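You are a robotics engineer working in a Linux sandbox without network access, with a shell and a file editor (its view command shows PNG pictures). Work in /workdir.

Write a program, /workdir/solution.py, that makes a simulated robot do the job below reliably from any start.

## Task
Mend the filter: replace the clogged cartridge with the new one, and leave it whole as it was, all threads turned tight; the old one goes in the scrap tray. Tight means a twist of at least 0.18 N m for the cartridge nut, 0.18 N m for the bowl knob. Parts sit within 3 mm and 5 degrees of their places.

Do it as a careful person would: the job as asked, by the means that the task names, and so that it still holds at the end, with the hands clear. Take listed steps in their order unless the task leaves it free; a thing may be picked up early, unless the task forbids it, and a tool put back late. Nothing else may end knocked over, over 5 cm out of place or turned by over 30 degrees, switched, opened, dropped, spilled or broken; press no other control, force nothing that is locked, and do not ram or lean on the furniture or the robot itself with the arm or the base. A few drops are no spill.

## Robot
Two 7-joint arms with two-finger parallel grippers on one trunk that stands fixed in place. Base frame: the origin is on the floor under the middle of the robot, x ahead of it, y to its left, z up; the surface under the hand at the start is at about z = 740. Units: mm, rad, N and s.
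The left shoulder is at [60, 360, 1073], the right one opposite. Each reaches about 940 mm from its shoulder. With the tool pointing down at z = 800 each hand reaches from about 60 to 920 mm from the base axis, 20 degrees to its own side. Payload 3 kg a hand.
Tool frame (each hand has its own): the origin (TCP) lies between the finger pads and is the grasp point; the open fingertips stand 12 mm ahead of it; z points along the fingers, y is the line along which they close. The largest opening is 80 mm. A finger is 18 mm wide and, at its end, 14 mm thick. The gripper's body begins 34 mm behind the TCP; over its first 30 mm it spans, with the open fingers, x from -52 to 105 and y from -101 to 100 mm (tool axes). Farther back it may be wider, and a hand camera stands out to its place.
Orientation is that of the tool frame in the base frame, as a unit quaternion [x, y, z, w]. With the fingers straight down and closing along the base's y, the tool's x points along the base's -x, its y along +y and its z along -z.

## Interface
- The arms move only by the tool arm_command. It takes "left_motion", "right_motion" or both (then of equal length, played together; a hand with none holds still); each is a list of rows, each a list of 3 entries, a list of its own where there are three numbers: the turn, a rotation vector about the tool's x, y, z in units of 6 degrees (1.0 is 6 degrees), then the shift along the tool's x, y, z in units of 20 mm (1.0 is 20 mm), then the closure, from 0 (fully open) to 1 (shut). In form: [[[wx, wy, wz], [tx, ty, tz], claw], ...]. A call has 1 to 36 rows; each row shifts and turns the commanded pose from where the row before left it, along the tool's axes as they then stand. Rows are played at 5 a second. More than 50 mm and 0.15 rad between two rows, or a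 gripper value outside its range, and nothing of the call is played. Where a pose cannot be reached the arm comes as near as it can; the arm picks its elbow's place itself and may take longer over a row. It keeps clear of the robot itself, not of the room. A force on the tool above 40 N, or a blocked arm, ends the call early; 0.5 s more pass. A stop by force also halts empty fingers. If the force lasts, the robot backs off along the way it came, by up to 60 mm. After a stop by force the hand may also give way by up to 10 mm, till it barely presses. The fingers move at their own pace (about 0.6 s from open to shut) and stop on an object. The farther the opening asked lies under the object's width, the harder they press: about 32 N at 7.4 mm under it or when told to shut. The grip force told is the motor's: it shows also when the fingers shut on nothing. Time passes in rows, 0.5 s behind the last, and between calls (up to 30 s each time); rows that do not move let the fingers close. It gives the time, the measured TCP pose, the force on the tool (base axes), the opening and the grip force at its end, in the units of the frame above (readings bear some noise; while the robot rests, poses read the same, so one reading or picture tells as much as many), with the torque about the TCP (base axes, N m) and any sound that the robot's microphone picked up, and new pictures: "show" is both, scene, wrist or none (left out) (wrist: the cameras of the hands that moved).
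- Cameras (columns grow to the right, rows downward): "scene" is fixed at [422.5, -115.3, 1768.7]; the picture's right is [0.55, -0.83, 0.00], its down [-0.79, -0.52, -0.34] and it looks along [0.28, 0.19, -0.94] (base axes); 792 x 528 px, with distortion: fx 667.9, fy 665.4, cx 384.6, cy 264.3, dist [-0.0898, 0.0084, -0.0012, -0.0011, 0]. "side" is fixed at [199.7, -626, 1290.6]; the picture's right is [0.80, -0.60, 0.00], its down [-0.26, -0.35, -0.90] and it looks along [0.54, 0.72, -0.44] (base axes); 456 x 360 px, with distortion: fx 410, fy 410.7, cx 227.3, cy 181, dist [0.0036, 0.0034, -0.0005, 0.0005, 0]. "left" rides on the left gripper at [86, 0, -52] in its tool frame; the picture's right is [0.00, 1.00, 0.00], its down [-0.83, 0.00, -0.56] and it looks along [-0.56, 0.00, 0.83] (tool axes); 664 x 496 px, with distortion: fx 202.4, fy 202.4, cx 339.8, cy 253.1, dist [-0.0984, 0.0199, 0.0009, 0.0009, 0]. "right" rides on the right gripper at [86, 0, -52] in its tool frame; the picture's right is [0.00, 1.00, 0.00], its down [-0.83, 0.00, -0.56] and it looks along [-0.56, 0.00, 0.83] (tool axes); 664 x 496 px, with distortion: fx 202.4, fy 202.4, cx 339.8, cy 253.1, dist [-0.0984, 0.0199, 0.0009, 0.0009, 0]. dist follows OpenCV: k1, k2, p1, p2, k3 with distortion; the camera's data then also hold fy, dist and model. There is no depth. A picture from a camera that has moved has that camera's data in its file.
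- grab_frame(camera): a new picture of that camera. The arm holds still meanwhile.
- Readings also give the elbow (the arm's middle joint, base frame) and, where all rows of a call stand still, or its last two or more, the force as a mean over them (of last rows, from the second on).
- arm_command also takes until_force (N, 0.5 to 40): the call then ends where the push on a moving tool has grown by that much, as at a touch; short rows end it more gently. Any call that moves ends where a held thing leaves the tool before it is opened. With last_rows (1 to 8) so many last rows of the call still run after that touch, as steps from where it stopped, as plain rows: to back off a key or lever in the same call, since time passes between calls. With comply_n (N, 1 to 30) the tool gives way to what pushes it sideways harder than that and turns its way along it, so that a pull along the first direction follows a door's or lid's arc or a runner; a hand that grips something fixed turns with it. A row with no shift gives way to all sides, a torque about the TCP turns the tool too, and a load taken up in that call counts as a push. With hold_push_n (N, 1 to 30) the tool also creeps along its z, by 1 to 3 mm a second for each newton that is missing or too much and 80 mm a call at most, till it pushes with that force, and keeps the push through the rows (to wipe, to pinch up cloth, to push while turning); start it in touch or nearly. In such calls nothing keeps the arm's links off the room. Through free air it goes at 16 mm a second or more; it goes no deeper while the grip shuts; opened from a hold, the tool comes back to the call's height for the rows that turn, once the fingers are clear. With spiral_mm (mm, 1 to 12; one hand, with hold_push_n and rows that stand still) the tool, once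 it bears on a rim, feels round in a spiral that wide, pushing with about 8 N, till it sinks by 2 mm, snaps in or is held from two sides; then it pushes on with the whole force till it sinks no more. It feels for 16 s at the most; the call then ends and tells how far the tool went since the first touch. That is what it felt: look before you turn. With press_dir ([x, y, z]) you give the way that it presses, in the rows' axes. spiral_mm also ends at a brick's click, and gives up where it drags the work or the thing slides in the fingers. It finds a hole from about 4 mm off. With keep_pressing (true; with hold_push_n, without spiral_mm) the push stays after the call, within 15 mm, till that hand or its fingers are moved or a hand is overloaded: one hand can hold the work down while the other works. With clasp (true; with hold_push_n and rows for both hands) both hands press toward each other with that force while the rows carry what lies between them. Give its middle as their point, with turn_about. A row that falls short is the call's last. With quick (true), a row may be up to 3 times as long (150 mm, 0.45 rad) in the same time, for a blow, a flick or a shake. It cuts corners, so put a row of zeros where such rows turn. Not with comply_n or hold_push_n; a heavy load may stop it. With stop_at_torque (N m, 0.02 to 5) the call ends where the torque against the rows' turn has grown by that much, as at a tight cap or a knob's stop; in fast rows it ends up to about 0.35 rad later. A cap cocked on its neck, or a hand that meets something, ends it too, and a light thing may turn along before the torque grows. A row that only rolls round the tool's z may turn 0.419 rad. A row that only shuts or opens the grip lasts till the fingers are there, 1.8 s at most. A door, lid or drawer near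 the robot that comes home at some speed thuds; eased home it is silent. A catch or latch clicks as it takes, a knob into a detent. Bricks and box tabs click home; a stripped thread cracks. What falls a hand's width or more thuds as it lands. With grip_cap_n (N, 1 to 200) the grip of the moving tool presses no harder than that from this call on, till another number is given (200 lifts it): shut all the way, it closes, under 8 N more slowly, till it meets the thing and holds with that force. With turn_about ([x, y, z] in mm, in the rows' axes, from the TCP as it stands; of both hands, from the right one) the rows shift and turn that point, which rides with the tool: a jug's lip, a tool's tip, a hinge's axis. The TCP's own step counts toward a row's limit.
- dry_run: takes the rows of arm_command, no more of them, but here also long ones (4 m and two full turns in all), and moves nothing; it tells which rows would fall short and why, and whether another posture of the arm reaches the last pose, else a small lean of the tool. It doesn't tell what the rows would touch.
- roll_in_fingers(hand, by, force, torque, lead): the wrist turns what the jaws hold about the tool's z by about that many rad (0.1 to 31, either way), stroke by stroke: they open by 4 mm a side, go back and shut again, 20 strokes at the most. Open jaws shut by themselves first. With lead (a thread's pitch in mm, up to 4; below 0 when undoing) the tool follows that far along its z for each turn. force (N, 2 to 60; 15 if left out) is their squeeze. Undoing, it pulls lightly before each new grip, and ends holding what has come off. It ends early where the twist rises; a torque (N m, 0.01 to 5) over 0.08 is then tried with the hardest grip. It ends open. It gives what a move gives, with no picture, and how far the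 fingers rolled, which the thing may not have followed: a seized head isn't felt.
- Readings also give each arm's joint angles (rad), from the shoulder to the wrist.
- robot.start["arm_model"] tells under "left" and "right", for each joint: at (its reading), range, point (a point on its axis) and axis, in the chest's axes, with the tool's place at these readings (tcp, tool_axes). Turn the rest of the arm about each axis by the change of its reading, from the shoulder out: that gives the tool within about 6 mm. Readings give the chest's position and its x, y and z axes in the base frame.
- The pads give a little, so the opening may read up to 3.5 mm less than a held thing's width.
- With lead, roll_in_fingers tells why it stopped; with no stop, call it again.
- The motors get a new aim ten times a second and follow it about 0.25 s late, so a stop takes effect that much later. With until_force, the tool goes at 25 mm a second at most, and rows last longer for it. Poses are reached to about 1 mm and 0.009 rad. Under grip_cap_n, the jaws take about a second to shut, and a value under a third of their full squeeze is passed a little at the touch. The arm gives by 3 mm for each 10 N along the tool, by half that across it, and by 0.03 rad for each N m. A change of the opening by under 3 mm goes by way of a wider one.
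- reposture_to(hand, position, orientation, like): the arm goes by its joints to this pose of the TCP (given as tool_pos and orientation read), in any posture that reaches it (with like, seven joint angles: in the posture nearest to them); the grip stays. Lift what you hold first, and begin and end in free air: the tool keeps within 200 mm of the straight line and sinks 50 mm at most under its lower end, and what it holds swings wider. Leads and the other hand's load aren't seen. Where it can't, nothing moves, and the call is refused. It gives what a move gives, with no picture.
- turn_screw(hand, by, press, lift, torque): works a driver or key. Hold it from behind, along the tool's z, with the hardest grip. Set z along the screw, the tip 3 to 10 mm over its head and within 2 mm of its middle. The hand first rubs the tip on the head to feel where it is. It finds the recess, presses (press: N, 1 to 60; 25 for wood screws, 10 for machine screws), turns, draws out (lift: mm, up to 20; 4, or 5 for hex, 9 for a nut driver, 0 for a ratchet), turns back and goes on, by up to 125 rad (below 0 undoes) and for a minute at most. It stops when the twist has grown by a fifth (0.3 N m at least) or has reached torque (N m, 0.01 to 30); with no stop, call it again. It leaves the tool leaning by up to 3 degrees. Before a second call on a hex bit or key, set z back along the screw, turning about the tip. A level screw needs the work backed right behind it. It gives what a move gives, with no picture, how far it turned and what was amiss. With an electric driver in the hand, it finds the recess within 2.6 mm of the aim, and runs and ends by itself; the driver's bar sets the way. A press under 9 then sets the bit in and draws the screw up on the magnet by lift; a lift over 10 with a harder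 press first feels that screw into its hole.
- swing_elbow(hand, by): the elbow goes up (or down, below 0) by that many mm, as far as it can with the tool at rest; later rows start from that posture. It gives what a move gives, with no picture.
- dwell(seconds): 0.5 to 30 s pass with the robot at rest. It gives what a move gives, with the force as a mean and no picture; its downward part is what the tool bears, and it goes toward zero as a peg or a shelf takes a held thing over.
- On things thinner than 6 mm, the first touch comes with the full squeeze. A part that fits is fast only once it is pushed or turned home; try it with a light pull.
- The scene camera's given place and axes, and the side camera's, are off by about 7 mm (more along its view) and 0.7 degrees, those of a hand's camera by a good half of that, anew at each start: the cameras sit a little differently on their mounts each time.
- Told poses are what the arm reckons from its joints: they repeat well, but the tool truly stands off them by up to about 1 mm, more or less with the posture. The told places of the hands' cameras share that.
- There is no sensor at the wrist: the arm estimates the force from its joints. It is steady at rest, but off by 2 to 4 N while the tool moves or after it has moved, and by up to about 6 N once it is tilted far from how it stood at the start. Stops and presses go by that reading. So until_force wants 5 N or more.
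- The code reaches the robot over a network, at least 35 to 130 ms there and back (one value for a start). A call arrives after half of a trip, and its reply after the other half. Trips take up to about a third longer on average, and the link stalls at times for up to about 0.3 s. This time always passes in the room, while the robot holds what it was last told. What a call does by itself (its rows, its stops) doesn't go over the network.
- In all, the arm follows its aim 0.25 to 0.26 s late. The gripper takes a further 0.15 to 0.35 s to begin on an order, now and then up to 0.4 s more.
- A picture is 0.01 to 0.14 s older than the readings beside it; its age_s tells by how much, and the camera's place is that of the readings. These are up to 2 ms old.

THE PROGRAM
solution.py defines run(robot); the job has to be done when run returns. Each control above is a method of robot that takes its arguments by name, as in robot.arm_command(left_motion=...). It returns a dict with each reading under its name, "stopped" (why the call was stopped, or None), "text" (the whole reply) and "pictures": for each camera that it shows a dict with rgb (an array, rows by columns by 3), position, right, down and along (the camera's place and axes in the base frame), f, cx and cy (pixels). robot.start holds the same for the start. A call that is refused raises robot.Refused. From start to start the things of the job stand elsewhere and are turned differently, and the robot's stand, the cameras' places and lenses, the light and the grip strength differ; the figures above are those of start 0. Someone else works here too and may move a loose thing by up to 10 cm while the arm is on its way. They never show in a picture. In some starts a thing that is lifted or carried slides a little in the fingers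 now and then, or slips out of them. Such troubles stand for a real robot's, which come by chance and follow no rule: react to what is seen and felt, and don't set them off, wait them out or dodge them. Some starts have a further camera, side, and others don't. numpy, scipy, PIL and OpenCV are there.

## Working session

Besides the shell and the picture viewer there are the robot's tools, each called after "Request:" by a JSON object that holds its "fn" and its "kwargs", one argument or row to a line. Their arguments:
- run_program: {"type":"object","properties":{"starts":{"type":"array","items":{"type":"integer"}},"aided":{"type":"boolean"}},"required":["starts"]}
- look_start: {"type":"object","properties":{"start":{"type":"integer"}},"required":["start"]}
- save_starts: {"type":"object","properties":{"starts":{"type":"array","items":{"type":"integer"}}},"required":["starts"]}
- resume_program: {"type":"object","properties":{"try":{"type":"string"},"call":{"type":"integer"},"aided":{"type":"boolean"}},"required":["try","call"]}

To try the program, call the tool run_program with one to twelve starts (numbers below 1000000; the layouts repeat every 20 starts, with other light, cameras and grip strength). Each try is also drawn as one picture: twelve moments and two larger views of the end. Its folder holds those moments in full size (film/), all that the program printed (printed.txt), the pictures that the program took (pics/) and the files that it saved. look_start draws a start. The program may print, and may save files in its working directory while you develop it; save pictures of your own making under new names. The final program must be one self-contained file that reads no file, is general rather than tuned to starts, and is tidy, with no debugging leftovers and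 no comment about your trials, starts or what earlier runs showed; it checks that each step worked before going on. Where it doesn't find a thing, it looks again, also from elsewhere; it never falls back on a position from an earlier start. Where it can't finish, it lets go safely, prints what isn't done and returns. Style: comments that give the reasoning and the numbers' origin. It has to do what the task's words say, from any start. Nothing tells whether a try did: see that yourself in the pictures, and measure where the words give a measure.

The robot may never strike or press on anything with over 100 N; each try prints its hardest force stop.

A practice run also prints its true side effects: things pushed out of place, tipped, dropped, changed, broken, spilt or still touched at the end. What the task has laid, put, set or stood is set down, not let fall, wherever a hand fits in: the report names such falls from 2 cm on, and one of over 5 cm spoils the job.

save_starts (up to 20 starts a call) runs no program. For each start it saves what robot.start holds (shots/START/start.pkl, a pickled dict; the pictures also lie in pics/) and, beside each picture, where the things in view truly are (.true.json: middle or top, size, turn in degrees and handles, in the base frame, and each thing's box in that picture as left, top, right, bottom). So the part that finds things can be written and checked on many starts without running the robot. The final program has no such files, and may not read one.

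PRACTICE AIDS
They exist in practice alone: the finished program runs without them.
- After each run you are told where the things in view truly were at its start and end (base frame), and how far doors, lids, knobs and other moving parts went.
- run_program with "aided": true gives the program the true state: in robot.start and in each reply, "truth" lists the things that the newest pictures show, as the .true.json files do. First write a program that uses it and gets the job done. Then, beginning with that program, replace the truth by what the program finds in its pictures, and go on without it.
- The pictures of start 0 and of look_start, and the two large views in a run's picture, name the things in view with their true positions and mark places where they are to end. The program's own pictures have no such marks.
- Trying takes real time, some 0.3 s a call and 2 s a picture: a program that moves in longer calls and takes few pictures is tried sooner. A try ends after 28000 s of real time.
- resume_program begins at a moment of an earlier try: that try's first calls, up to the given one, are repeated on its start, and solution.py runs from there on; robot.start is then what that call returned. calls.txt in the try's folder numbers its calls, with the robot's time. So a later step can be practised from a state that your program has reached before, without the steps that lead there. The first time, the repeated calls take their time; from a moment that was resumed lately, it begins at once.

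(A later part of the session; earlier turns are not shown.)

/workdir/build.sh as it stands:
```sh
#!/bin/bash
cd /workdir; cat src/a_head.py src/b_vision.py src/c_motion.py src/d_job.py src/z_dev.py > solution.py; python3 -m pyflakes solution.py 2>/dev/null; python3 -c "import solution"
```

```bash
cd /workdir && ./build.sh && wc -l src/*.py solution.py && cat src/a_head.py src/b_vision.py
```

```text
   107 src/a_head.py
   311 src/b_vision.py
   191 src/c_motion.py
   569 src/d_job.py
    57 src/z_dev.py
  1235 solution.py
  2470 total
"""Replace the cartridge of the vacuum filter.

The leaflet's order on the head's stud is: cartridge, nut, bowl, knob.  The
right hand takes these off, stands the good ones on the bench and the clogged
cartridge in the scrap tray, builds the filter up again with the new cartridge
and tightens both threads.  The left hand only brings near what the right one
cannot reach.  Each step is checked by sight or feel; if it has failed, the
part is looked for anew and the step is done again.

Units are mm, rad, N and N m, in the base frame.  A part's place is always the
middle of its foot.
"""
import math
import re
from contextlib import suppress
from dataclasses import dataclass, replace
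from functools import cache

import cv2
import numpy as np
from scipy import ndimage
from scipy.optimize import least_squares
from scipy.spatial.transform import Rotation

# ------------------------------------------------------------------ the things

BENCH = 740.0                # given with the robot
STUD_TIP = BENCH + 137.0     # a 107 mm stud on a head 30 mm high
PORT_RADIUS, PORT_Z = 68.0, BENCH + 18.0     # the head's two brass ports
TRAY_FLOOR, TRAY_RIM = BENCH + 4.0, BENCH + 35.0
PITCH = 1.0                  # of both threads
UP = np.array([0.0, 0.0, 1.0])
UPRIGHT = np.eye(3)


@dataclass(frozen=True)
class Part:
    """A round part, with its measures taken from its foot."""
    name: str
    colour: str      # of its top
    drums: tuple     # its opaque cylinders: (radius, from, to), upward
    bore: float      # radius of the hole in its top, 0 for none
    radius: float    # over all
    width: float     # between the fingers
    hold: float      # height of the TCP in a good grip
    seat: float      # z of its foot in the whole filter
    sure: float      # the score from which a match in a picture is the part itself
    thread: float = 0.0      # how far over its seat it comes off its thread
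    lean: float = 0.0        # of the hand that holds it
    lies: tuple = ()         # the tilts at which its shape lets it rest after a fall

    @property
    def height(self):
        return self.drums[-1][2]

    @property
    def top_radius(self):
        return self.drums[-1][0]


# The fingertips stand 12 mm ahead of the TCP: 'hold' keeps them 2 mm over the
# bowl's dome and the nut's flange.  The stud stands 55 mm out of a cartridge,
# more than the fingers are long, so there the hand leans to let it pass.
KNOB = Part("bowl knob", "pink", ((8.5, 0, 13.7), (17.2, 13.7, 24.5), (15, 26, 26)),
            bore=0, radius=17.2, width=33, hold=19, seat=BENCH + 126, sure=0.6, thread=6.3,
            lies=(1.0, math.pi / 2, math.pi))
BOWL = Part("filter bowl", "black", ((18.7, 77.5, 96),),
            bore=3.5, radius=43, width=38, hold=94, seat=BENCH + 30, sure=0.44)
NUT = Part("cartridge nut", "brass", ((19.8, 1, 2.2), (14.3, 2.2, 16)),
           bore=4.9, radius=20, width=28, hold=17, seat=BENCH + 82, sure=0.6, thread=6.3,
           lies=(1.95, math.pi))
NEW = Part("new cartridge", "steel", ((27.3, 0, 52),),
           bore=11.6, radius=27.5, width=54, hold=42, seat=BENCH + 30, sure=0.56, lean=0.7,
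           lies=(math.pi / 2,))
OLD = replace(NEW, name="clogged cartridge")


class Trouble(Exception):
    """A step has failed."""


class OutOfReach(Trouble):
    """A hand has no way to grip at some place."""


def at(place, z):
    return np.array([place[0], place[1], z], float)


def level(angle):
    """The level direction at this angle from the x axis."""
    return np.stack([np.cos(angle), np.sin(angle), 0 * angle], -1)


def apart(a, b):
    """Distance seen from above."""
    return math.hypot(a[0] - b[0], a[1] - b[1])


def turn(rotvec):
    return Rotation.from_rotvec(rotvec).as_matrix()


def ramp(x, low, high):
    return np.clip((x - low) / (high - low), 0.0, 1.0)


# ---------------------------------------------------------------------- seeing

CELL = 2.0      # of the plan of the bench, which covers what the arms reach
PLAN_X, PLAN_Y = np.meshgrid(np.arange(200.0, 1050.0, CELL),
                             np.arange(-640.0, 600.0, CELL), indexing="ij")
BENCH_RGB = np.array([100.0, 118.0, 130.0])


class View:
    """One picture, with its camera's pose and its colours evened out."""

    def __init__(self, picture, mount=np.zeros(6)):
        self.picture = picture
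        self.set_mount(mount)
        # Exposure and colour cast differ, so the bench serves as the grey card:
        # it is the bluer half of what shows where the bench top lies.
        rgb = picture["rgb"].astype(np.float32)
        floor = np.dstack([PLAN_X, PLAN_Y, 0 * PLAN_X + BENCH])[40:300:6, ::6]
        uv = self.project(floor.reshape(-1, 3))
        shown = self.sample(rgb, uv[self.inside(uv)])
        blue = (shown[:, 2] - shown[:, 0]) / (shown.sum(1) + 30)
        self.rgb = rgb * (BENCH_RGB / np.median(shown[blue >= np.median(blue)], 0)).astype(np.float32)
        # Edges are taken from log brightness and two chroma channels, so that
        # those in the hand's shadow count like the others.
        r, g, b = cv2.split(np.log(cv2.GaussianBlur(self.rgb, (0, 0), 0.8) + 25))
        tones = np.dstack([(r + g + b) / 3, 1.5 * (r - g), 1.5 * (g - b)])
        self.slopes = [cv2.Sobel(tones, -1, dx, 1 - dx, scale=0.125) for dx in (1, 0)]

    def set_mount(self, mount):
        """Correct the told pose by a shift and a turn in the camera's axes."""
        axes = np.column_stack([self.picture[k] for k in ("right", "down", "along")])
        self.eye = np.asarray(self.picture["position"], float) + axes @ mount[:3]
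        self.axes = axes @ turn(mount[3:])

    def project(self, points):
        pic = self.picture
        x, y, z = np.moveaxis((points - self.eye) @ self.axes, -1, 0)
        # The lens model holds only within the field of view.
        unseen = np.hypot(x, y) > z * 1.1 * pic["rgb"].shape[1] / pic["f"]
        x, y = x / np.maximum(z, 1), y / np.maximum(z, 1)
        k1, k2, p1, p2, k3 = pic.get("dist", np.zeros(5))
        rr = x * x + y * y
        gain = 1 + rr * (k1 + rr * (k2 + rr * k3))
        u = pic["f"] * (x * gain + 2 * p1 * x * y + p2 * (rr + 2 * x * x)) + pic["cx"]
        v = pic.get("fy", pic["f"]) * (y * gain + p1 * (rr + 2 * y * y) + 2 * p2 * x * y) + pic["cy"]
        return np.where(unseen[..., None], -99.0, np.stack([u, v], -1))

    def sight(self, point):
        """The direction in which a point is seen, and two directions across it."""
        return np.linalg.svd((point - self.eye)[None])[2]

    def inside(self, uv):
        return np.all((uv >= 0) & (uv <= np.array(self.picture["rgb"].shape[1::-1]) - 1), -1)

    @staticmethod
    def sample(image, uv):
        grid = uv.reshape(-1, uv.shape[-2], 2).astype(np.float32)
        return cv2.remap(image, grid, None, cv2.INTER_LINEAR).reshape(uv.shape[:-1] + (-1,))

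    def colours(self, points):
        return self.sample(self.rgb, self.project(points))

    def plan(self, z):
        """The picture redrawn from above; it is true for what lies at height z."""
        return self.colours(np.dstack([PLAN_X, PLAN_Y, 0 * PLAN_X + z]))

    def across(self, points, tangents):
        """Pixels of points on an outline, and the outline's normals there."""
        uv = self.project(points)
        along = self.project(points + 0.2 * tangents) - uv
        along /= np.linalg.norm(along, axis=-1, keepdims=True) + 1e-9
        return uv, along[..., ::-1] * [1, -1]

    def edge(self, uv, normals):
        """How plain an edge crosses the normals at these pixels, from 0 to 1."""
        slope = sum(self.sample(s, uv) * normals[..., i, None] for i, s in enumerate(self.slopes))
        power = (slope ** 2).sum(-1)
        return np.sqrt(power / (power + 0.08 ** 2))      # grain is about 0.01


def likeness(rgb, colour):
    """How well evened-out pixels match a colour, from 0 to 1."""
    light = rgb.sum(-1) / 3
    red = (rgb[..., 0] - rgb[..., 1]) / (3 * light + 20)
    yellow = (rgb[..., 1] - rgb[..., 2]) / (3 * light + 20)
    plain = ramp(np.hypot(red, yellow), 0.10, 0.07) * (light > 0)
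    if colour == "red":
        return ramp(red - 1.5 * np.maximum(yellow, 0), 0.03, 0.09)
    if colour == "pink":      # red under a sheen
        return ramp(red - 1.5 * np.maximum(yellow, 0), 0.015, 0.045)
    if colour == "brass":
        return ramp(yellow, 0.05, 0.11) * ramp(red, 0.0, 0.04)
    if colour == "black":
        return plain * ramp(light, 110, 85)
    if colour == "bench":
        return ramp(red + yellow, -0.015, -0.04) * ramp(light, 45, 65)
    return plain      # steel mirrors the room, so it may be of any brightness


def outline(part, eye):
    """The edges that show of an upright part at the origin: points, tangents."""
    out = level(np.linspace(0, math.tau, 48, endpoint=False))
    around = np.cross(UP, out)
    aside = math.hypot(eye[0], eye[1])
    edges = []
    for radius, low, high in part.drums:
        edges += [(radius * out + z * UP, around) for z in {low, high}]
        if aside > radius:
            for a in math.atan2(eye[1], eye[0]) + math.acos(radius / aside) * np.array([-1, 1]):
                flank = np.outer(np.arange(low + 2, high, 5), UP) + radius * level(a)
                edges.append((flank, 0 * flank + UP))
    if part.bore:
        edges += [(part.bore * out[::2] + z * UP, around[::2]) for z in (part.drums[0][1], part.height)]
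    if part is BOWL:      # its rim shows all round through the clear wall
        edges.append(((part.radius - 0.5) * out + UP, around))
    points, tangents = map(np.concatenate, zip(*edges))
    shown = ~hidden(part, points, eye)
    return points[shown], tangents[shown]


def hidden(part, points, eye):
    """Which points an upright part at the origin hides from an eye."""
    ray = eye - points + 1e-6
    nearest = -(points[:, :2] * ray[:, :2]).sum(1) / (ray[:, :2] ** 2).sum(1)
    result = np.zeros(len(points), bool)
    for radius, low, high in part.drums:
        # Each drum counts as 0.1 mm smaller, so that it spares its own near edges.
        middle = ((low + high) / 2 - points[:, 2]) / ray[:, 2]
        half = ((high - low) / 2 - 0.1) / abs(ray[:, 2])
        enter, leave = np.maximum(middle - half, 0), middle + half
        passing = points + ray * np.clip(nearest, enter, leave)[:, None]
        result |= (leave > enter) & (np.hypot(*passing[:, :2].T) < radius - 0.1)
    return result


def lattice(reach, step, *directions):
    """All sums of multiples of step, up to reach, along the directions."""
    ticks = step * np.arange(-round(reach / step), round(reach / step) + 1)
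    return np.stack(np.meshgrid(*[ticks] * len(directions)), -1).reshape(-1, len(directions)) @ directions


def top_face(part):
    """Points on the part's top, between its bore and its rim."""
    radius = 0.25 * part.bore + 0.75 * part.top_radius
    return radius * level(np.linspace(0, math.tau, 16, endpoint=False)) + part.height * UP


def best_match(view, part, feet, tilt=UPRIGHT):
    """The one of these places where outline and colour fit best, and how well."""
    points, tangents = outline(part, (view.eye - feet.mean(0)) @ tilt)
    edges = view.edge(*view.across(feet[:, None] + points @ tilt.T, tangents @ tilt.T))
    colour = likeness(view.colours(feet[:, None] + top_face(part) @ tilt.T), part.colour)
    scores = edges.mean(1) * (0.5 + 0.5 * colour.mean(1))
    return feet[scores.argmax()], scores.max()


def match(view, part, foot, reach, directions=np.eye(3)[:2], tilt=UPRIGHT):
    """Search round a place, coarsely and then finely; level unless told otherwise."""
    foot, _ = best_match(view, part, foot + lattice(reach, 1.0, *directions), tilt)
    return best_match(view, part, foot + lattice(1.2, 0.2, *directions), tilt)


def match_by_sight(view, part, foot, reach, depth=8):
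    """Like match, but only the line of sight counts, not how near the part looks.

    A camera that sits wrongly along its view makes it look too large or small."""
    ray, *sideways = view.sight(foot + part.height * UP)
    seen, score = max((match(view, part, foot + along * ray, reach, sideways)
                       for along in np.linspace(-depth, depth, 9)), key=lambda fit: fit[1])
    ray = seen + 0.8 * part.height * UP - view.eye      # its edges lie mostly near its top
    return seen + ray * (foot[2] - seen[2]) / ray[2], score


def ring_mean(plan, inner, outer):
    """At each cell of a plan, its mean over a ring round that cell."""
    ticks = CELL * np.arange(-round(outer / CELL), round(outer / CELL) + 1)
    radius = np.hypot(*np.meshgrid(ticks, ticks))
    kernel = ((radius >= inner) & (radius <= outer)).astype(np.float32)
    return cv2.filter2D(plan.astype(np.float32), -1, kernel / kernel.sum())


def distances(place):
    """A plan of the distance to a place."""
    return np.hypot(PLAN_X - place[0], PLAN_Y - place[1])


def depth_in(mask):
    """A plan of how far each cell lies inside a mask."""
    return CELL * ndimage.distance_transform_edt(mask)


def read(plan, x, y):
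    """A plan's values at some places."""
    cells = [(x - PLAN_X[0, 0]) / CELL, (y - PLAN_Y[0, 0]) / CELL]
    return ndimage.map_coordinates(plan, cells, order=1, mode="nearest")


def peaks(score, count):
    """Places of a plan's highest summits."""
    cells = np.argwhere((score == ndimage.maximum_filter(score, 11)) & (score > 0.01))
    cells = sorted(map(tuple, cells), key=lambda cell: -score[cell])[:count]
    return [np.array([PLAN_X[cell], PLAN_Y[cell]]) for cell in cells]


def find_filter(views):
    """The stud's place: a red disc at the knob's height, between two brass ports.

    The leaflet shows the like, but not at heights on which the views agree."""
    knob, brass = 0, 0
    for view in views:
        red = likeness(view.plan(KNOB.seat + 22), "red")
        knob += ring_mean(red, 0, 15) * (1 - ring_mean(red, 22, 36)) ** 2
        brass += ring_mean(likeness(view.plan(PORT_Z), "brass"), 0, 12)
    ports = 0
    for angle in np.arange(0, math.pi, math.pi / 18):
        step = np.round(PORT_RADIUS / CELL * np.array([np.cos(angle), np.sin(angle)])).astype(int)
        ports = np.maximum(ports, np.roll(brass, step, (0, 1)) * np.roll(brass, -step, (0, 1)))
    score = knob * np.sqrt(np.maximum(ports, 0))
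    return peaks(score, 1)[0] if score.max() > 0.3 else None


def find_tray(view):
    """The corners of the scrap tray, a red patch of 140 by 130 mm."""
    red = likeness(view.plan(TRAY_RIM - 8), "red") > 0.5
    red = cv2.morphologyEx(red.astype(np.uint8), cv2.MORPH_CLOSE, np.ones((3, 3)))
    for contour in cv2.findContours(red, cv2.RETR_EXTERNAL, cv2.CHAIN_APPROX_SIMPLE)[0]:
        box = cv2.minAreaRect(contour)
        short, long = sorted(box[1])
        if 115 < CELL * short and CELL * long < 175 and cv2.contourArea(contour) > 0.6 * short * long:
            return CELL * cv2.boxPoints(box)[:, ::-1] + [PLAN_X[0, 0], PLAN_Y[0, 0]]
    return None


def within(corners, margin):
    """The plan's cells inside a rectangle that is widened by a margin."""
    cells = True
    for side in np.diff(corners[:3], axis=0):
        length = np.linalg.norm(side)
        along = (np.dstack([PLAN_X, PLAN_Y]) - corners.mean(0)) @ side / length
        cells &= abs(along) < length / 2 + margin
    return cells


def bare_bench(views):
    """The cells of the plan where any of the views shows the bench itself."""
    return np.max([ring_mean(likeness(view.plan(BENCH), "bench"), 0, 6) for view in views], 0) > 0.5


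def find_upright(view, part, allowed, floor=BENCH):
    """Where the part most likely stands, within a mask of the plan: its foot, and a score."""
    plan = view.plan(floor + part.height)
    tones = np.log(cv2.GaussianBlur(plan, (0, 0), 0.7) + 25)
    slope_x, slope_y = (cv2.Sobel(tones, -1, dx, 1 - dx, scale=0.125) for dx in (0, 1))
    rims = 0
    radii = [r for r in (part.top_radius, part.bore) if r > 5 * CELL]
    for angle in np.arange(0, math.tau, math.pi / 12):
        out = np.array([np.cos(angle), np.sin(angle)])
        edge = np.minimum(np.linalg.norm(slope_x * out[0] + slope_y * out[1], axis=-1), 0.15)
        for radius in radii:
            rims += np.roll(edge, -np.round(radius / CELL * out).astype(int), (0, 1))
    colour = ring_mean(likeness(plan, part.colour), part.bore + 2, part.top_radius - 2)
    if floor == BENCH:      # the parts drawn on the leaflet have no bench round them
        allowed = allowed & (ring_mean(likeness(plan, "bench"), part.radius + 8, part.radius + 30) > 0.3)
    found = [match(view, part, at(place, floor), 4) for place in peaks(rims * colour * allowed, 6)]
    return max(found, key=lambda item: item[1], default=(None, 0.0))


def find_fallen(view, part, allowed, floor=BENCH):
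    """Where the part most likely lies, within a mask of the plan: its foot, a score, its tilt."""
    plan = view.plan(floor + part.top_radius)
    ground = likeness(plan, "bench" if floor == BENCH else "red")
    colour = 1 if part.colour == "steel" else likeness(plan, part.colour)      # pleats hide the caps
    blobs = ring_mean(colour * (1 - ground), 0, part.top_radius) \
        * (ring_mean(ground, part.radius + 15, part.radius + 35) > 0.3)
    found = []
    for place in peaks(blobs * allowed, 2):
        for angle in part.lies:
            for heading in np.arange(0, math.tau if angle < math.pi else 0.1, math.pi / 12):
                tilt = turn(angle * np.cross(UP, level(heading)))
                height = max(radius * math.sin(angle) - z * math.cos(angle)
                             for radius, *ends in part.drums for z in ends)
                foot = at(place, floor + height) - 0.55 * part.height * math.sin(angle) * level(heading)
                found.append((*match(view, part, foot, 8, tilt=tilt), tilt))
    return max(found, key=lambda item: item[1], default=(None, 0.0, UPRIGHT))


def calibrate(views, stud):
    """A hand camera's mounting error and the stud's place, from views of the seated knob.

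    The error turns with the hand and the stud doesn't, so views from several
    sides tell the two apart.  Gives both, and whether the views agree on them."""
    spread = np.array([3.0, 3.0, 5.0] + [0.005] * 3 + [15.0] * 2)      # as told of the mounts
    middle = 20 * UP      # of the knob's head

    def knob(x):
        for view in views:
            view.set_mount(x[:6])
        return at(stud + x[6:], KNOB.seat)

    def misses(x, pixels):
        head = knob(x) + middle
        return np.concatenate([x / spread] + [(view.project(head) - pixel) / 0.7
                                              for view, pixel in zip(views, pixels)])

    x = np.zeros(8)
    for reach in (18, 3):
        foot = knob(x)
        pixels = [view.project(match_by_sight(view, KNOB, foot, reach, reach)[0] + middle) for view in views]
        x = least_squares(misses, x, x_scale=spread, args=(pixels,)).x
    log("calibrate", x, misses(x, pixels))
    return x[:6], stud + x[6:], abs(misses(x, pixels)).max() < 5
```

```bash
cd /workdir && cat src/c_motion.py src/z_dev.py
```

```text
# ---------------------------------------------------------------------- moving

OPEN = 80.0      # the largest opening
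TOUCH = 7.0      # the least push that stands out from the arm's force estimate
BRISK = 30.0     # mm a row, over all things
SLOW = 12.0      # among them: a stop by force then stays near 60 N


def facing(yaw, lean):
    """Tool axes: fingers down, leant so that the camera rises, and turned by yaw."""
    return Rotation.from_euler("ZY", [yaw, lean]).as_matrix() @ np.diag([-1.0, 1.0, -1.0])


def gap_for(part):
    """The opening with which the fingers pass a part."""
    return min(OPEN, part.width + 26)


class Hand:
    """One arm.  Its poses are (position, yaw, lean), with yaw counted through full turns."""

    def __init__(self, robot, side):
        self.robot, self.side = robot, side
        self.sign = 1 if side == "left" else -1
        self.shoulder = np.array([60.0, 360.0 * self.sign])
        self.mount = np.zeros(6)      # the camera's mounting error
        self.gap = OPEN
        self.part = None              # what the fingers hold,
        self.offset = np.zeros(3)     # its foot in the tool's axes,
        self.slant = 0.0              # and the lean at which it is upright
        self.note(robot.start)

    def bearing(self, place):
        return math.atan2(place[1] - self.shoulder[1], place[0] - self.shoulder[0])

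    def stances(self, place, leans):
        """The pairs of yaw and lean, out of some leans, that suit the arm at a place."""
        if apart(place, self.shoulder) > 860:
            return []
        bearing = self.bearing(place)
        if self.side == "left":
            # A wall stands beside this arm.  The elbow keeps off it as long as
            # the hand stays upright and turns little.
            return [(yaw, 0) for yaw in np.arange(-1.0, 1.05, 0.1)]
        # A hand that leans outward straightens the wrist, which may then flip, and
        # one that leans to the right lowers the forearm's bulge; so it leans left.
        # An upright one turns as far as the last joint does.
        stances = []
        for lean in leans:
            if lean:
                pointing = np.arange(0.85, 1.9 if abs(lean) > 0.5 else 3.5, 0.1)
                yaws = bearing + pointing - (math.pi if lean > 0 else 0)
            else:
                low, high = self.robot.start["arm_model"]["right"]["range"][6]
                yaws = bearing - np.arange(low + 0.15, high - 0.1, 0.1)
            stances += [(yaw, lean) for yaw in yaws]
        return stances

    def note(self, reply, aim=None):
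        """Take in a reply; aim is the pose that its rows led to, if all were played."""
        self.position = np.array(reply[self.side + "_tool_pos"], float)
        self.axes = Rotation.from_quat(reply[self.side + "_orientation"]).as_matrix()
        self.opening = reply[self.side + "_opening"]
        self.twist = reply[self.side + "_moment"][2]
        # Rows count from the commanded pose, which is not told.  The arm sticks
        # within 1 mm of it, so the mean of aim and reading is the best guess.
        self.aim, self.aim_axes = self.position, self.axes
        if aim is not None:
            self.aim = (self.position + aim[0]) / 2
            self.aim_axes = Rotation.from_matrix([self.axes, aim[1]]).mean().as_matrix()
        wound = self.bearing(self.position) + self.sign * reply[self.side + "_joint angles"][6]
        self.yaw = wound + math.remainder(
            math.atan2(-self.aim_axes[0, 1], self.aim_axes[1, 1]) - wound, math.tau)
        self.lean = math.atan2(self.aim_axes[2, 0], -self.aim_axes[2, 2])
        if self.part and self.opening < self.part.width - 8:
            part, self.part = self.part, None
            raise Trouble(f"the {part.name} has slipped out of the fingers")

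    @property
    def foot(self):
        """Of the held part."""
        return self.position + self.axes @ self.offset

    def rows(self, poses, step, swing):
        """Rows that lead through the poses, each with the aim at its end."""
        position, axes, yaw, lean = self.aim, self.aim_axes, self.yaw, self.lean
        for pose in poses:
            count = math.ceil(max(np.linalg.norm(pose[0] - position) / step,
                                  math.hypot(pose[1] - yaw, pose[2] - lean) / swing, 1))
            roll = Rotation.from_matrix(facing(yaw, lean).T @ axes).as_rotvec()
            shift = (pose[0] - position) / count
            for share in np.arange(1, count + 1) / count:
                after = facing(yaw + share * (pose[1] - yaw), lean + share * (pose[2] - lean)) \
                    @ turn((1 - share) * roll)
                spin = Rotation.from_matrix(axes.T @ after).as_rotvec()
                row = [(spin / math.radians(6)).tolist(), (shift @ axes / 20).tolist(), 1 - self.gap / OPEN]
                position, axes = position + shift, after
                yield row, (position, axes)
            yaw, lean = pose[1:]

    def play(self, steps, **options):
        """Play rows; True if they were stopped."""
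        for first in range(0, len(steps), 36):
            rows, aims = zip(*steps[first:first + 36])
            reply = self.robot.arm_command(**{self.side + "_motion": list(rows)}, **options)
            short = "out of reach" in reply["text"]
            followed = not (short or reply["stopped"] or "hold_push_n" in options)
            self.note(reply, aims[-1] if followed else None)
            if short and not reply["stopped"]:
                raise Trouble(f"the {self.side} hand cannot reach {np.round(aims[-1][0])}")
            if reply["stopped"]:
                return True
        return False

    def still(self, count, **options):
        row = [[0, 0, 0], [0, 0, 0], 1 - self.gap / OPEN]
        return self.play([(row, (self.aim, self.aim_axes))] * count, **options)

    def go(self, *poses, step=BRISK):
        """Through free air."""
        if self.play(list(self.rows(poses, step, 0.13))):
            raise Trouble(f"the {self.side} hand was stopped on its way")

    def feel(self, pose, step=3, spare=0):
        """Slowly down toward a pose; True if the hand touched something first.

        The force estimate can feign a touch, whereas a true one comes again at
        once.  So the hand tries again, unless it is within spare of the pose."""
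        before = math.inf
        while self.play(list(self.rows([pose], step, 0.05)), until_force=TOUCH):
            if self.position[2] > before - 1.5 or self.position[2] < pose[0][2] + spare:
                return True
            before = self.position[2]
        return False

    def rise(self, z, step=SLOW):
        if self.position[2] < z - 1:
            self.go((at(self.aim, z), self.yaw, self.lean), step=step)

    def reaches(self, *poses):
        rows = [row for row, _ in self.rows(poses, 150, 0.4)]
        return "fall short" not in self.robot.dry_run(**{self.side + "_motion": rows})["text"]

    def open(self, part):
        self.part, self.gap = None, gap_for(part)
        self.still(1)

    def shut(self, part):
        """Close the fingers, and check by their opening that the part is between them."""
        # 12 mm under the width gives the full squeeze, and fingers that lose
        # the part cannot then clamp the stud.
        self.gap = part.width - 12
        self.still(1)
        if not part.width - 3.5 < self.opening < 2 * max(part.drums)[0] + 3.5:      # the pads' give
            raise Trouble(f"the fingers closed to {self.opening} mm, not on the {part.name}")

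    def roll(self, **options):
        """Turn a thread: how far the fingers rolled, and why they stopped."""
        reply = self.robot.roll_in_fingers(hand=self.side, **options)
        self.note(reply)
        why = reply["stopped"] or ""
        self.gap = self.opening - 12 if "still held" in why else self.opening
        return float(re.search(r"fingers rolled: (\S+)", reply["text"]).group(1)), why

    def look(self):
        return View(self.robot.grab_frame(camera=self.side)["pictures"][self.side], self.mount)


@cache
def hand_points(gap):
    """Points all over the hand, 12 mm apart at most (tool axes)."""
    def box(*spans):
        ticks = [np.linspace(a, b, math.ceil(abs(b - a) / 12) + 1) for a, b in spans]
        return np.stack(np.meshgrid(*ticks), -1).reshape(-1, 3)

    fingers = [box((-9, 9), (side * gap / 2, side * (gap / 2 + thick)), span)
               for side in (-1, 1) for thick, span in ((14, (-10, 12)), (28, (-34, -14)))]
    body = box((-25, 25), (-103, 103), (-103, -34))
    pod = box((-52, -25), (-28, 28), (-80, -34))
    camera = box((25, 105), (-20, 20), (-100, -34))
    wrist = [points[np.hypot(*points[:, :2].T) <= radius + 5]
             for radius, z in ((48, -103), (48, -120), (88, -135), (88, -160), (130, -207))
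             for points in [box((-radius, radius), (-radius, radius), (z, z))]]
    return np.concatenate([*fingers, body, pod, camera, *wrist])


def headroom(lean):
    """How low over a surface the TCP can come at a lean."""
    return 2 - (hand_points(0) @ facing(0, lean)[2]).min()



# ================================================================= DEV ONLY
import time as _time, traceback as _tb
np.set_printoptions(precision=2, suppress=True, linewidth=200)
def log(*a):
    print("   ##", *[round(float(x), 2) if isinstance(x, (float, np.floating)) else x for x in a])

class _Spy:
    def __init__(s, robot):
        s._r = robot; s.start = robot.start; s.Refused = robot.Refused; s._seen = {}; s._n = 0
        s._truth(robot.start, None)
    def _truth(s, o, tcp):
        out = []
        for t in o.get("truth") or []:
            if "centre" not in t: continue
            key = (tuple(t["centre"]), t.get("tilt"), t.get("yaw"))
            if s._seen.get(t["name"]) != key:
                s._seen[t["name"]] = key
                rel = "" if tcp is None or np.linalg.norm(np.array(t["centre"]) - tcp) > 70 else " rel " + str(np.round(np.array(t["centre"]) - tcp, 1).tolist())
                out.append(f"{t['name']} {t['centre']} yaw {t.get('yaw')} tilt {t.get('tilt')}{rel}")
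        if out: print("        T:", " ; ".join(out))
    def __getattr__(s, name):
        f = getattr(s._r, name)
        def call(**k):
            o = f(**k); s._n += 1
            side = k.get("hand") or ("left" if "left_motion" in k else "right")
            opts = {a: (len(b) if a.endswith("motion") else round(b, 2) if isinstance(b, float) else b) for a, b in k.items() if a != "press_dir"}
            ex = " | ".join(l for l in o["text"].split("\n") if not l.startswith(("left_", "right_", "chest", "clock", "truth", "left joints", "right joints")))
            ex = ex.replace("; the commanded pose now lies on the row's line, as far along as the tool got", "").replace("the force on the tool changed by as much as was asked", "TOUCH")
            tcp = None
            if side + "_tool_pos" in o:
                g = lambda q: o[side + "_" + q]
                tcp = np.array(g("tool_pos")); R = Rotation.from_quat(g("orientation")).as_matrix()
                print(f"{s._n} [{o['clock']}] {name[:4]} {list(opts.values())} {side[0]} p", g("tool_pos"), "yl %.2f %.3f" % (math.atan2(-R[0, 1], R[1, 1]), math.atan2(R[2, 0], -R[2, 2])),
                      "F", g("wrist_force"), "Mz", g("moment")[2], "op", g("opening"), g("grasp_force"), "q", np.round(g("joint angles")[4:], 1).tolist(), "el", np.round(g("elbow")).astype(int).tolist(), ex[:300])
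            elif name == "dry_run":
                pass
            else:
                print(s._n, name, list(k.values()))
            s._truth(o, tcp)
            return o
        return call

import builtins as _b
_said = []
def print(*a):
    if a and isinstance(a[0], str) and a[0].startswith(("Trouble", "Done", "Giving", "CRASH")): _said.append(" ".join(map(str, a))[-300:] if not a[0].startswith("Done") else "DONE")
    _b.print(*a)
_run = run
def run(robot):
    t = _time.process_time()
    try:
        _run(_Spy(robot))
    except Exception:
        print("CRASH", _tb.format_exc())
    print(" " * 3000, "cpu", round(_time.process_time() - t), "|", " | ".join(_said)[-700:])
```

```bash
cd /workdir && sed -n 1,420p src/d_job.py
```

```text
# --------------------------------------------------------------------- the job

OVER = KNOB.seat + KNOB.height + 10      # what is higher clears all that stands on the bench
PALM_CLEAR = STUD_TIP - 34 + 1.8         # lowest TCP of an upright hand over the stud
TIGHT = 0.18                             # from the task
FIRM = 0.33                              # aimed at, as the wrist's twist reads 0.07 N m off
LEANS = (0, -0.35, 0.35, 0.7)            # to choose from where room is short
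REST = np.array([360.0, 320.0, BENCH + 300])      # of the left hand; the right one's is opposite
TRIES = 8


class Job:
    def __init__(self, robot):
        self.robot = robot
        self.left, self.right = Hand(robot, "left"), Hand(robot, "right")
        self.stud = None        # its place
        self.rim = None         # the tray's corners
        self.feet = {}          # where each part last stood or lay
        self.fallen = {}        # the axis of each part that lies
        self.bare = None        # plan of the distance to the nearest thing or edge
        self.room = None        # plan of the distance to the leaflet and the walls

    @property
    def tray(self):
        return self.rim.mean(0)

    # ---- looking

    def survey(self):
        """Find the filter, the tray and the new cartridge; failing that, look from elsewhere."""
        views = [View(self.robot.start["pictures"][name]) for name in ("left", "right", "scene")]
        for x, y in (REST[:2], (480, 200), (520, 340)):
            for hand in (self.left, self.right):
                hand.go((np.array([x, y * hand.sign, BENCH + 300]), 0, 0))
            scene = View(self.robot.grab_frame(camera="scene")["pictures"]["scene"])
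            views += [self.left.look(), self.right.look(), scene]
            self.stud = find_filter(views)
            self.rim = next((rim for rim in map(find_tray, views[::-1]) if rim is not None), None)
            if self.stud is None or self.rim is None:
                continue
            new, score = max((find_upright(view, NEW, distances(self.stud) > 70) for view in views[-3:]),
                             key=lambda item: item[1])
            if score > NEW.sure:
                break
        else:
            raise Trouble("the filter, the tray and the new cartridge were not all found")
        self.feet = {NEW: new}
        self.bare = depth_in(bare_bench(views))
        # What covers the bench more widely than the tray does is the leaflet or a wall.
        self.room = depth_in(depth_in(self.bare < 10) < 100) - 90

    def measure_filter(self):
        """Find the stud to a fraction of a millimetre, and the right camera's mounting with it."""
        hand, grip = self.right, KNOB.seat + KNOB.hold
        for side in hand.bearing(self.stud) - np.array([1.5, 1.0, 0.5]):
            self.travel(hand, (at(self.stud, grip + 100), 0, 0))
            views = [hand.look()]
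            _, self.stud, _ = calibrate(views, self.stud)
            for yaw, z in ((side + math.pi, grip + 30), (side, grip + 30), (0, grip + 5)):
                hand.go((at(self.stud, grip + 30), yaw, 0), (at(self.stud, z), yaw, 0))
                views.append(hand.look())
            hand.mount, self.stud, agreed = calibrate(views, self.stud)
            if agreed:
                log("stud", self.stud, hand.mount)
                return self.feet.update({part: at(self.stud, part.seat) for part in (OLD, NUT, BOWL, KNOB)})
        raise Trouble("the views of the filter do not agree")

    def on_stud(self, part):
        return apart(self.feet[part], self.stud) < 12

    def in_tray(self, part):
        return apart(self.feet[part], self.tray) < 55

    def seen_on_stud(self, view, part):
        """The part's best fit along the stud, from its seat to its thread's start: foot, score."""
        return match(view, part, at(self.stud, part.seat + part.thread / 2), part.thread / 2 + 4, UP[None])

    def height_on_stud(self, part):
        """Look whether the part is on the stud, and how far over its seat."""
        foot, score = self.seen_on_stud(self.right.look(), part)
        log("on stud", part.name, foot[2] - part.seat, score)
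        if score < part.sure:
            raise Trouble(f"the {part.name} is not on the stud")
        return foot[2] - part.seat

    def unclaimed(self, part):
        """The plan's cells that neither the filter, the tray nor another part takes up."""
        cells = (distances(self.stud) > 55) & ~within(self.rim, 8)
        for other, foot in self.feet.items():
            if other is not part:
                cells &= distances(foot) > other.radius + 10
        return cells

    def track(self, view):
        """Follow the loose things in a picture, as someone else may move them."""
        rim = find_tray(view)
        if rim is not None and apart(rim.mean(0), self.tray) > 20:
            log("tray moved", rim.mean(0), self.tray)
            self.rim = rim
        for part, last in self.feet.items():
            if not (self.on_stud(part) or self.in_tray(part) or part in (self.left.part, self.right.part)):
                foot, score = find_upright(view, part, self.unclaimed(part) & (distances(last) < 130))
                if score > 0.65 and apart(foot, last) > 5:
                    log("moved", part.name, foot, last, score)
                    self.feet[part] = foot

    def look_at(self, place, part=None):
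        """A picture from over a place, or from as near as an arm comes; close up for a part there."""
        if part:
            tcp = at(place, BENCH + part.height + 40)
            for hand in (self.right, self.left):
                with suppress(OutOfReach):
                    self.hover(hand, part, tcp, self.stance(hand, part, tcp, LEANS))
                    return hand.look()
        right = apart(place, REST) > 220 and (place[1] < 0 or apart(place, self.right.shoulder) < 880)
        hand = self.right if right else self.left
        # The camera sees farther ahead than behind, so the hand stays a little short.
        reach = np.clip(apart(place, hand.shoulder) - 40, 330, 720)
        self.travel(hand, (at(hand.shoulder, OVER + 70) + reach * level(hand.bearing(place)), 0, 0))
        return hand.look()

    def spot(self, view, part, region):
        """Note where and how a picture shows a part in a region of the plan; False if it doesn't."""
        found = [(*self.seen_on_stud(view, part), UPRIGHT)]
        floors = [(BENCH, self.unclaimed(part))] + [(TRAY_FLOOR, within(self.rim, -15))] * (part is OLD)
        for floor, cells in floors:
            found += [(*find_upright(view, part, cells & region, floor), UPRIGHT),
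                      find_fallen(view, part, cells & region, floor)]
        log("spot", part.name, *[(f, round(float(s), 2), t[:, 2]) for f, s, t in found])
        # The many tilts give a chance fit more scope, so they start with a handicap.
        foot, score, tilt = max(found, key=lambda item: item[1] + 0.05 * (item[2] is UPRIGHT))
        if score < part.sure:
            return False
        self.feet[part] = foot
        self.fallen.pop(part, None)
        if tilt is not UPRIGHT:
            self.fallen[part] = tilt[:, 2]
        return True

    def search(self, part):
        """Find a part anew: from over its last place, then from all round the filter."""
        others = [self.stud + shift for shift in ((-150, -150), (-150, 150), (40, 150), (40, -150))]
        for place in [self.feet[part]] + others + [self.tray]:
            view = self.look_at(place)
            self.track(view)
            if self.spot(view, part, distances(place) < 400):
                last = self.feet[part]
                view = self.look_at(last, None if self.on_stud(part) else part)
                if self.spot(view, part, distances(last) < 100):
                    return
        raise Trouble(f"the {part.name} is nowhere to be seen")

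    def confirm(self, view, part, reach):
        """Check that a loose part still stands about where it did; gives how far off it is."""
        last = self.feet[part]
        foot, score = match_by_sight(view, part, last, reach)
        log("confirm", part.name, foot, foot - last, score)
        if score < part.sure:
            raise Trouble(f"the {part.name} is not where it stood")
        other = find_fallen(view, part, distances(foot) < 25, last[2])[1]
        log("   fallen", other)
        if other > score + 0.03:
            raise Trouble(f"the {part.name} has fallen over")
        self.feet[part] = foot
        return apart(foot, last)

    def check_hold(self, hand):
        """Look whether the held part has slid, and allow for it; gives its tilt and the picture."""
        part, view = hand.part, hand.look()
        ways = np.array([level(hand.yaw), UP])      # the pads leave it no other
        fits = []
        for pitch in (-0.3, -0.2, -0.12, -0.06, -0.03, 0, 0.03, 0.06, 0.12, 0.2, 0.3):
            tilt = turn(pitch * hand.axes[:, 1])
            foot, score = match(view, part, hand.position + tilt @ hand.axes @ hand.offset, 16, ways, tilt)
            fits.append((score - 0.3 * abs(pitch), pitch, foot))
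        score, pitch, foot = max(fits, key=lambda fit: fit[0])
        # One camera tells depth to 3 mm only, so a part in the same line of sight has not slid.
        sight = view.sight(hand.foot + part.height * UP)
        same = best_match(view, part, hand.foot + lattice(0.6, 0.3, 5 * sight[0], *sight[1:]))[1]
        log("hold", part.name, "same", same, "fit", score, pitch, foot - hand.foot, foot)
        if same > 0.88 * score:
            return 0.0, view
        hand.offset = (foot - hand.position) @ hand.axes
        return pitch, view

    # ---- finding room

    def columns(self, part, tcp):
        """What a hand that grips a part has to keep off, as rows of x, y, radius and top."""
        things = [(*self.stud, 8, STUD_TIP), (*self.stud, 58, NEW.seat), (*self.stud, 85, NEW.seat - 2)]
        things += [(*foot[:2], other.radius, foot[2] + other.height) for other, foot in self.feet.items()
                   if other is not part]
        walls = [(*place, 6, TRAY_RIM) for a, b in zip(self.rim, np.roll(self.rim, 1, 0))
                 for place in np.linspace(a, b, 14)]
        return np.array([thing for thing in things if apart(thing, tcp) > thing[2]] + walls)

    def clearance(self, part, pose):
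        """How near a hand that is open for a part comes to other things."""
        x, y, z = (pose[0] + hand_points(gap_for(part)) @ facing(*pose[1:]).T).T
        # The leaflet leans back by 1 in 2, and the bench's front edge is no wall.
        gap = read(self.room, np.maximum(x - 0.45 * (z - BENCH), self.stud[0] - 150), y).min()
        for column_x, column_y, radius, top in self.columns(part, pose[0]):
            gap = min(gap, np.maximum(np.hypot(x - column_x, y - column_y) - radius, z - top).min())
        return gap

    def choose(self, hand, part, tcp, costs):
        """Of some stances with their costs, the best that has room and is within reach."""
        self.rest(self.left if hand is self.right else self.right)
        ranked = []
        for (yaw, lean), cost in costs.items():
            gap = self.clearance(part, (tcp, yaw, lean))
            if gap > 2:
                ranked.append((cost + abs(yaw - hand.yaw) / 20 + max(15 - gap, 0) / 5, yaw, lean))
        high = at(tcp, OVER + part.hold)
        start = at(hand.aim, max(hand.aim[2], high[2])), hand.yaw, hand.lean
        for cost, yaw, lean in sorted(ranked):
            # The third pose overdoes the grip's, so that the joints keep some play.
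            if hand.reaches(start, (high, yaw, lean), (tcp - 10 * UP, yaw - 0.08, 1.1 * lean),
                            (tcp, yaw + 0.08, lean)):
                log("stance", hand.side, part.name, yaw, lean, cost, self.clearance(part, (tcp, yaw, lean)))
                return yaw, lean
        log("no stance", hand.side, part.name, tcp, len(costs), len(ranked))
        raise OutOfReach(f"the {hand.side} hand has no room or reach for the {part.name}")

    def stance(self, hand, part, tcp, leans):
        """The best yaw, with one of some leans, for a grip whose heading is free."""
        across = hand.bearing(tcp) + 1.2 - math.pi      # the wrist is then well bent
        return self.choose(hand, part, tcp, {
            (yaw, lean): abs(yaw - (across if lean > 0.5 else 0)) + 4 * abs(lean)
            for yaw, lean in hand.stances(tcp, leans)})

    def free_spots(self, hand):
        """Places on the bench for the held part, best first: near the filter, with room round them."""
        part = hand.part
        # The margins leave room for a hand even if the part is then moved by 100 mm.
        room = [self.bare - part.radius - 45, distances(self.stud) - 195, self.stud[0] - PLAN_X,
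                depth_in(~within(self.rim, 0)) - 65 - part.radius, distances(REST) - 220,
                (760 if part.lean else 680) - distances(self.right.shoulder),
                740 - distances(hand.shoulder), distances(self.right.shoulder) - 330]
        for other, foot in self.feet.items():
            if other is not part and not self.on_stud(other):
                # The bowl stands higher than the palm of a hand that takes the nut or a cartridge.
                pair = {part, other}
                need = 190 if pair in ({BOWL, NUT}, {BOWL, NEW}) else 130 if NEW in pair else 100
                room.append(distances(foot) - need)
        cost = distances(self.stud + [0, 60 * hand.sign]) + 20 * np.maximum(-np.min(room, 0), 0)
        for _ in range(8):
            spot = np.array([PLAN_X.flat[cost.argmin()], PLAN_Y.flat[cost.argmin()], BENCH])
            cost[distances(spot) < 50] = np.inf
            # The right hand has to take it from there in the grip for the stud.
            if any(self.clearance(part, (spot + part.hold * UP, *stance)) > 10
                   for stance in self.right.stances(spot, [part.lean])):
                yield spot

    # ---- handling

    def travel(self, hand, pose):
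        """Up, across and down to a pose, with the other hand out of the way."""
        self.rest(self.left if hand is self.right else self.right)
        if apart(hand.position, pose[0]) > 15 or abs(hand.yaw - pose[1]) + abs(hand.lean - pose[2]) > 0.1:
            clear = OVER + max(hand.position[2] - hand.foot[2] if hand.part else 0, 16)
            hand.rise(clear)
            hand.go((at(pose[0], max(clear, pose[0][2])), *pose[1:]))
        hand.go(pose, step=SLOW)

    def rest(self, hand):
        """Draw a hand back to before its shoulder."""
        place = REST * [1, hand.sign, 1]
        if apart(hand.position, place) > 20:
            hand.rise(OVER + 30)
            hand.go((place, np.clip(hand.yaw, -1.2, 1.2), 0), (place, 0, 0))

    def hover(self, hand, part, tcp, stance):
        """Bring the hand, open for a part, to a place."""
        hand.gap = gap_for(part)
        self.travel(hand, (tcp, *stance))

    def over(self, part, height=22):
        """A place over a standing part; at 22 mm the fingertips pass it by 10."""
        return self.feet[part] + (part.height + height) * UP

    def carrying(self, hand, foot, stance):
        """The pose that puts the held part's foot at a place."""
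        return (foot - facing(*stance) @ hand.offset, *stance)

    def reach_down(self, hand, part, stance, tcp=None):
        """Bring the open fingers from above to either side of a part."""
        if tcp is None:
            tcp = self.feet[part] + part.hold * UP
        if self.on_stud(part) and not part.lean:
            tcp[2] = max(tcp[2], PALM_CLEAR)
        if hand.position[2] < tcp[2] + 7 or not hand.feel((tcp + 4 * UP, *stance), step=5):
            hand.feel((tcp, *stance), step=1.5, spare=3)
        if hand.position[2] > tcp[2] + 3:
            raise Trouble(f"the fingers met something on the way to the {part.name}")

    def grip(self, hand, part, stance):
        """Shut the fingers on a standing part, see where it is in them, and lift it over all."""
        self.reach_down(hand, part, stance)
        hand.shut(part)
        seen, score = match(hand.look(), part, at(hand.position, self.feet[part][2]), 5)
        log("grip", part.name, seen, seen - self.feet[part], score)
        hand.part, hand.offset, hand.slant = part, (seen - hand.position) @ hand.axes, stance[1]
        hand.rise(hand.position[2] + 10, step=2.5)
        hand.rise(hand.position[2] + OVER - hand.foot[2])
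        self.track(self.check_hold(hand)[1])

    def pick_up(self, hand, part, leans):
        """Take a loose part that stands upright."""
        stance = self.stance(hand, part, self.feet[part] + part.hold * UP, leans)
        self.hover(hand, part, at(self.feet[part], OVER + 20), stance)
        view = hand.look()
        self.confirm(view, part, 14)
        self.track(view)
        stance = self.stance(hand, part, self.feet[part] + part.hold * UP, leans)
        for _ in range(4):
            self.hover(hand, part, self.over(part), stance)
            if self.confirm(hand.look(), part, 10) < 1.5:
                return self.grip(hand, part, stance)
        raise Trouble(f"the {part.name} does not keep still")

    def lower(self, hand, foot, stance):
        """Lower the held part till it bears, at most to 10 mm under a place."""
        return hand.feel(self.carrying(hand, foot - 10 * UP, stance), spare=12.5)

    def let_go(self, hand, foot):
        part = hand.part
        hand.open(part)
        self.feet[part] = foot
        hand.rise(self.over(part)[2])

    def set_down(self, hand, spot):
        """Stand the held part on the bench or in the tray."""
        part = hand.part
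        stance = self.stance(hand, part, spot + part.hold * UP, [hand.slant])
        self.travel(hand, self.carrying(hand, spot + 40 * UP, stance))
        self.check_hold(hand)
        if not self.lower(hand, spot, stance):
            raise Trouble(f"the {part.name} finds nothing to stand on")
        self.let_go(hand, at(hand.foot, spot[2]))
        self.confirm(hand.look(), part, 8)

    def put_aside(self, hand, put=None):
        """Set the held part down on the first free spot that the hand can reach."""
        for spot in self.free_spots(hand):
            with suppress(OutOfReach):
                return (put or self.set_down)(hand, spot)
        raise Trouble(f"there is no room to put the {hand.part.name} down")

    def tip_down(self, hand, spot):
        """Let go of a part that is held askew, as low over the bench as the hand can come."""
        part, tcp = hand.part, at(spot, BENCH + headroom(hand.slant))
        stance = self.stance(hand, part, tcp, [hand.slant])
        self.travel(hand, (at(spot, BENCH + part.height + 30), *stance))
        hand.feel((tcp, *stance))
        self.let_go(hand, spot)

    def stand_up(self, part):
        """Turn a fallen part upright, or as far that way as the hand can lean over the bench."""
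        hand, axis = self.right, self.fallen[part]
        tilt, heading = math.acos(np.clip(axis[2], -1, 1)), math.atan2(axis[1], axis[0])
        tcp = self.feet[part] + part.hold * axis
        tcp[2] = max(tcp[2], BENCH + headroom(0.7))
        # The pads close across its axis.  More lean raises a top that points
        # to the camera's side, less lean one that points away from it.
        costs, slants = {}, {}
        for yaw, lean in hand.stances(tcp, LEANS):
            along = math.cos(yaw - heading) if tilt < 3 else -1
            if abs(along) > 0.98:
                slants[yaw, lean] = slant = np.clip(lean - math.copysign(tilt, along), -0.4, 1.0)
                costs[yaw, lean] = 50 * (1 - abs(along)) - 4 * abs(slant - lean) + abs(slant)
        stance = self.choose(hand, part, tcp, costs)
        self.hover(hand, part, tcp + (part.radius + 25) * UP, stance)
        self.reach_down(hand, part, stance, tcp)
        hand.shut(part)
        hand.part, hand.slant = part, slants[stance]
        hand.offset = -part.hold * UP @ facing(0, hand.slant)
        del self.fallen[part]
        hand.rise(OVER + part.hold)
        self.put_aside(hand, self.tip_down)
        self.search(part)

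    def bring_near(self, part):
        """Move a part, with either hand and in any grip, to where the right hand has room for it."""
        for hand in (self.right, self.left):
            with suppress(OutOfReach):
                self.pick_up(hand, part, LEANS)
                return self.put_aside(hand)
        raise Trouble(f"neither hand has room or reach for the {part.name}")

    def unscrew(self, hand, part):
        """Undo a thread, two turns at a time, till the part is held free of it."""
        for _ in range(8):
            self.reach_down(hand, part, (hand.yaw, 0))
            rolled, why = hand.roll(by=-2 * math.tau, force=30, torque=0.7, lead=-PITCH)
            if "still held" in why:
                return
            risen = self.feet[part][2] - part.seat - rolled / math.tau * PITCH
            self.feet[part] = at(self.stud, part.seat + min(risen, part.thread))
        raise Trouble(f"the {part.name} does not come off its thread")

    def lift_off(self, hand, part):
        """Take the topmost part off the stud."""
        stance = self.stance(hand, part, self.feet[part] + part.hold * UP, [part.lean])
        self.hover(hand, part, self.over(part), stance)
        self.feet[part] = at(self.stud, part.seat + np.clip(self.height_on_stud(part), 0, part.thread))
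        if part.thread:
            self.unscrew(hand, part)
            # Rest it on the thread's start, where its height is known, and grip it anew.
            self.feet[part] = at(self.stud, part.seat + part.thread)
            hand.feel((self.feet[part] + (part.hold - 3) * UP, hand.yaw, 0), step=2, spare=6)
            hand.open(part)
            hand.go((at(self.stud, hand.position[2] + 4), *stance))
        self.grip(hand, part, stance)

    def take(self, part):
        """Get a part into the right hand, from wherever it is, in the grip for the stud."""
        for _ in range(TRIES):
            if self.on_stud(part):
```

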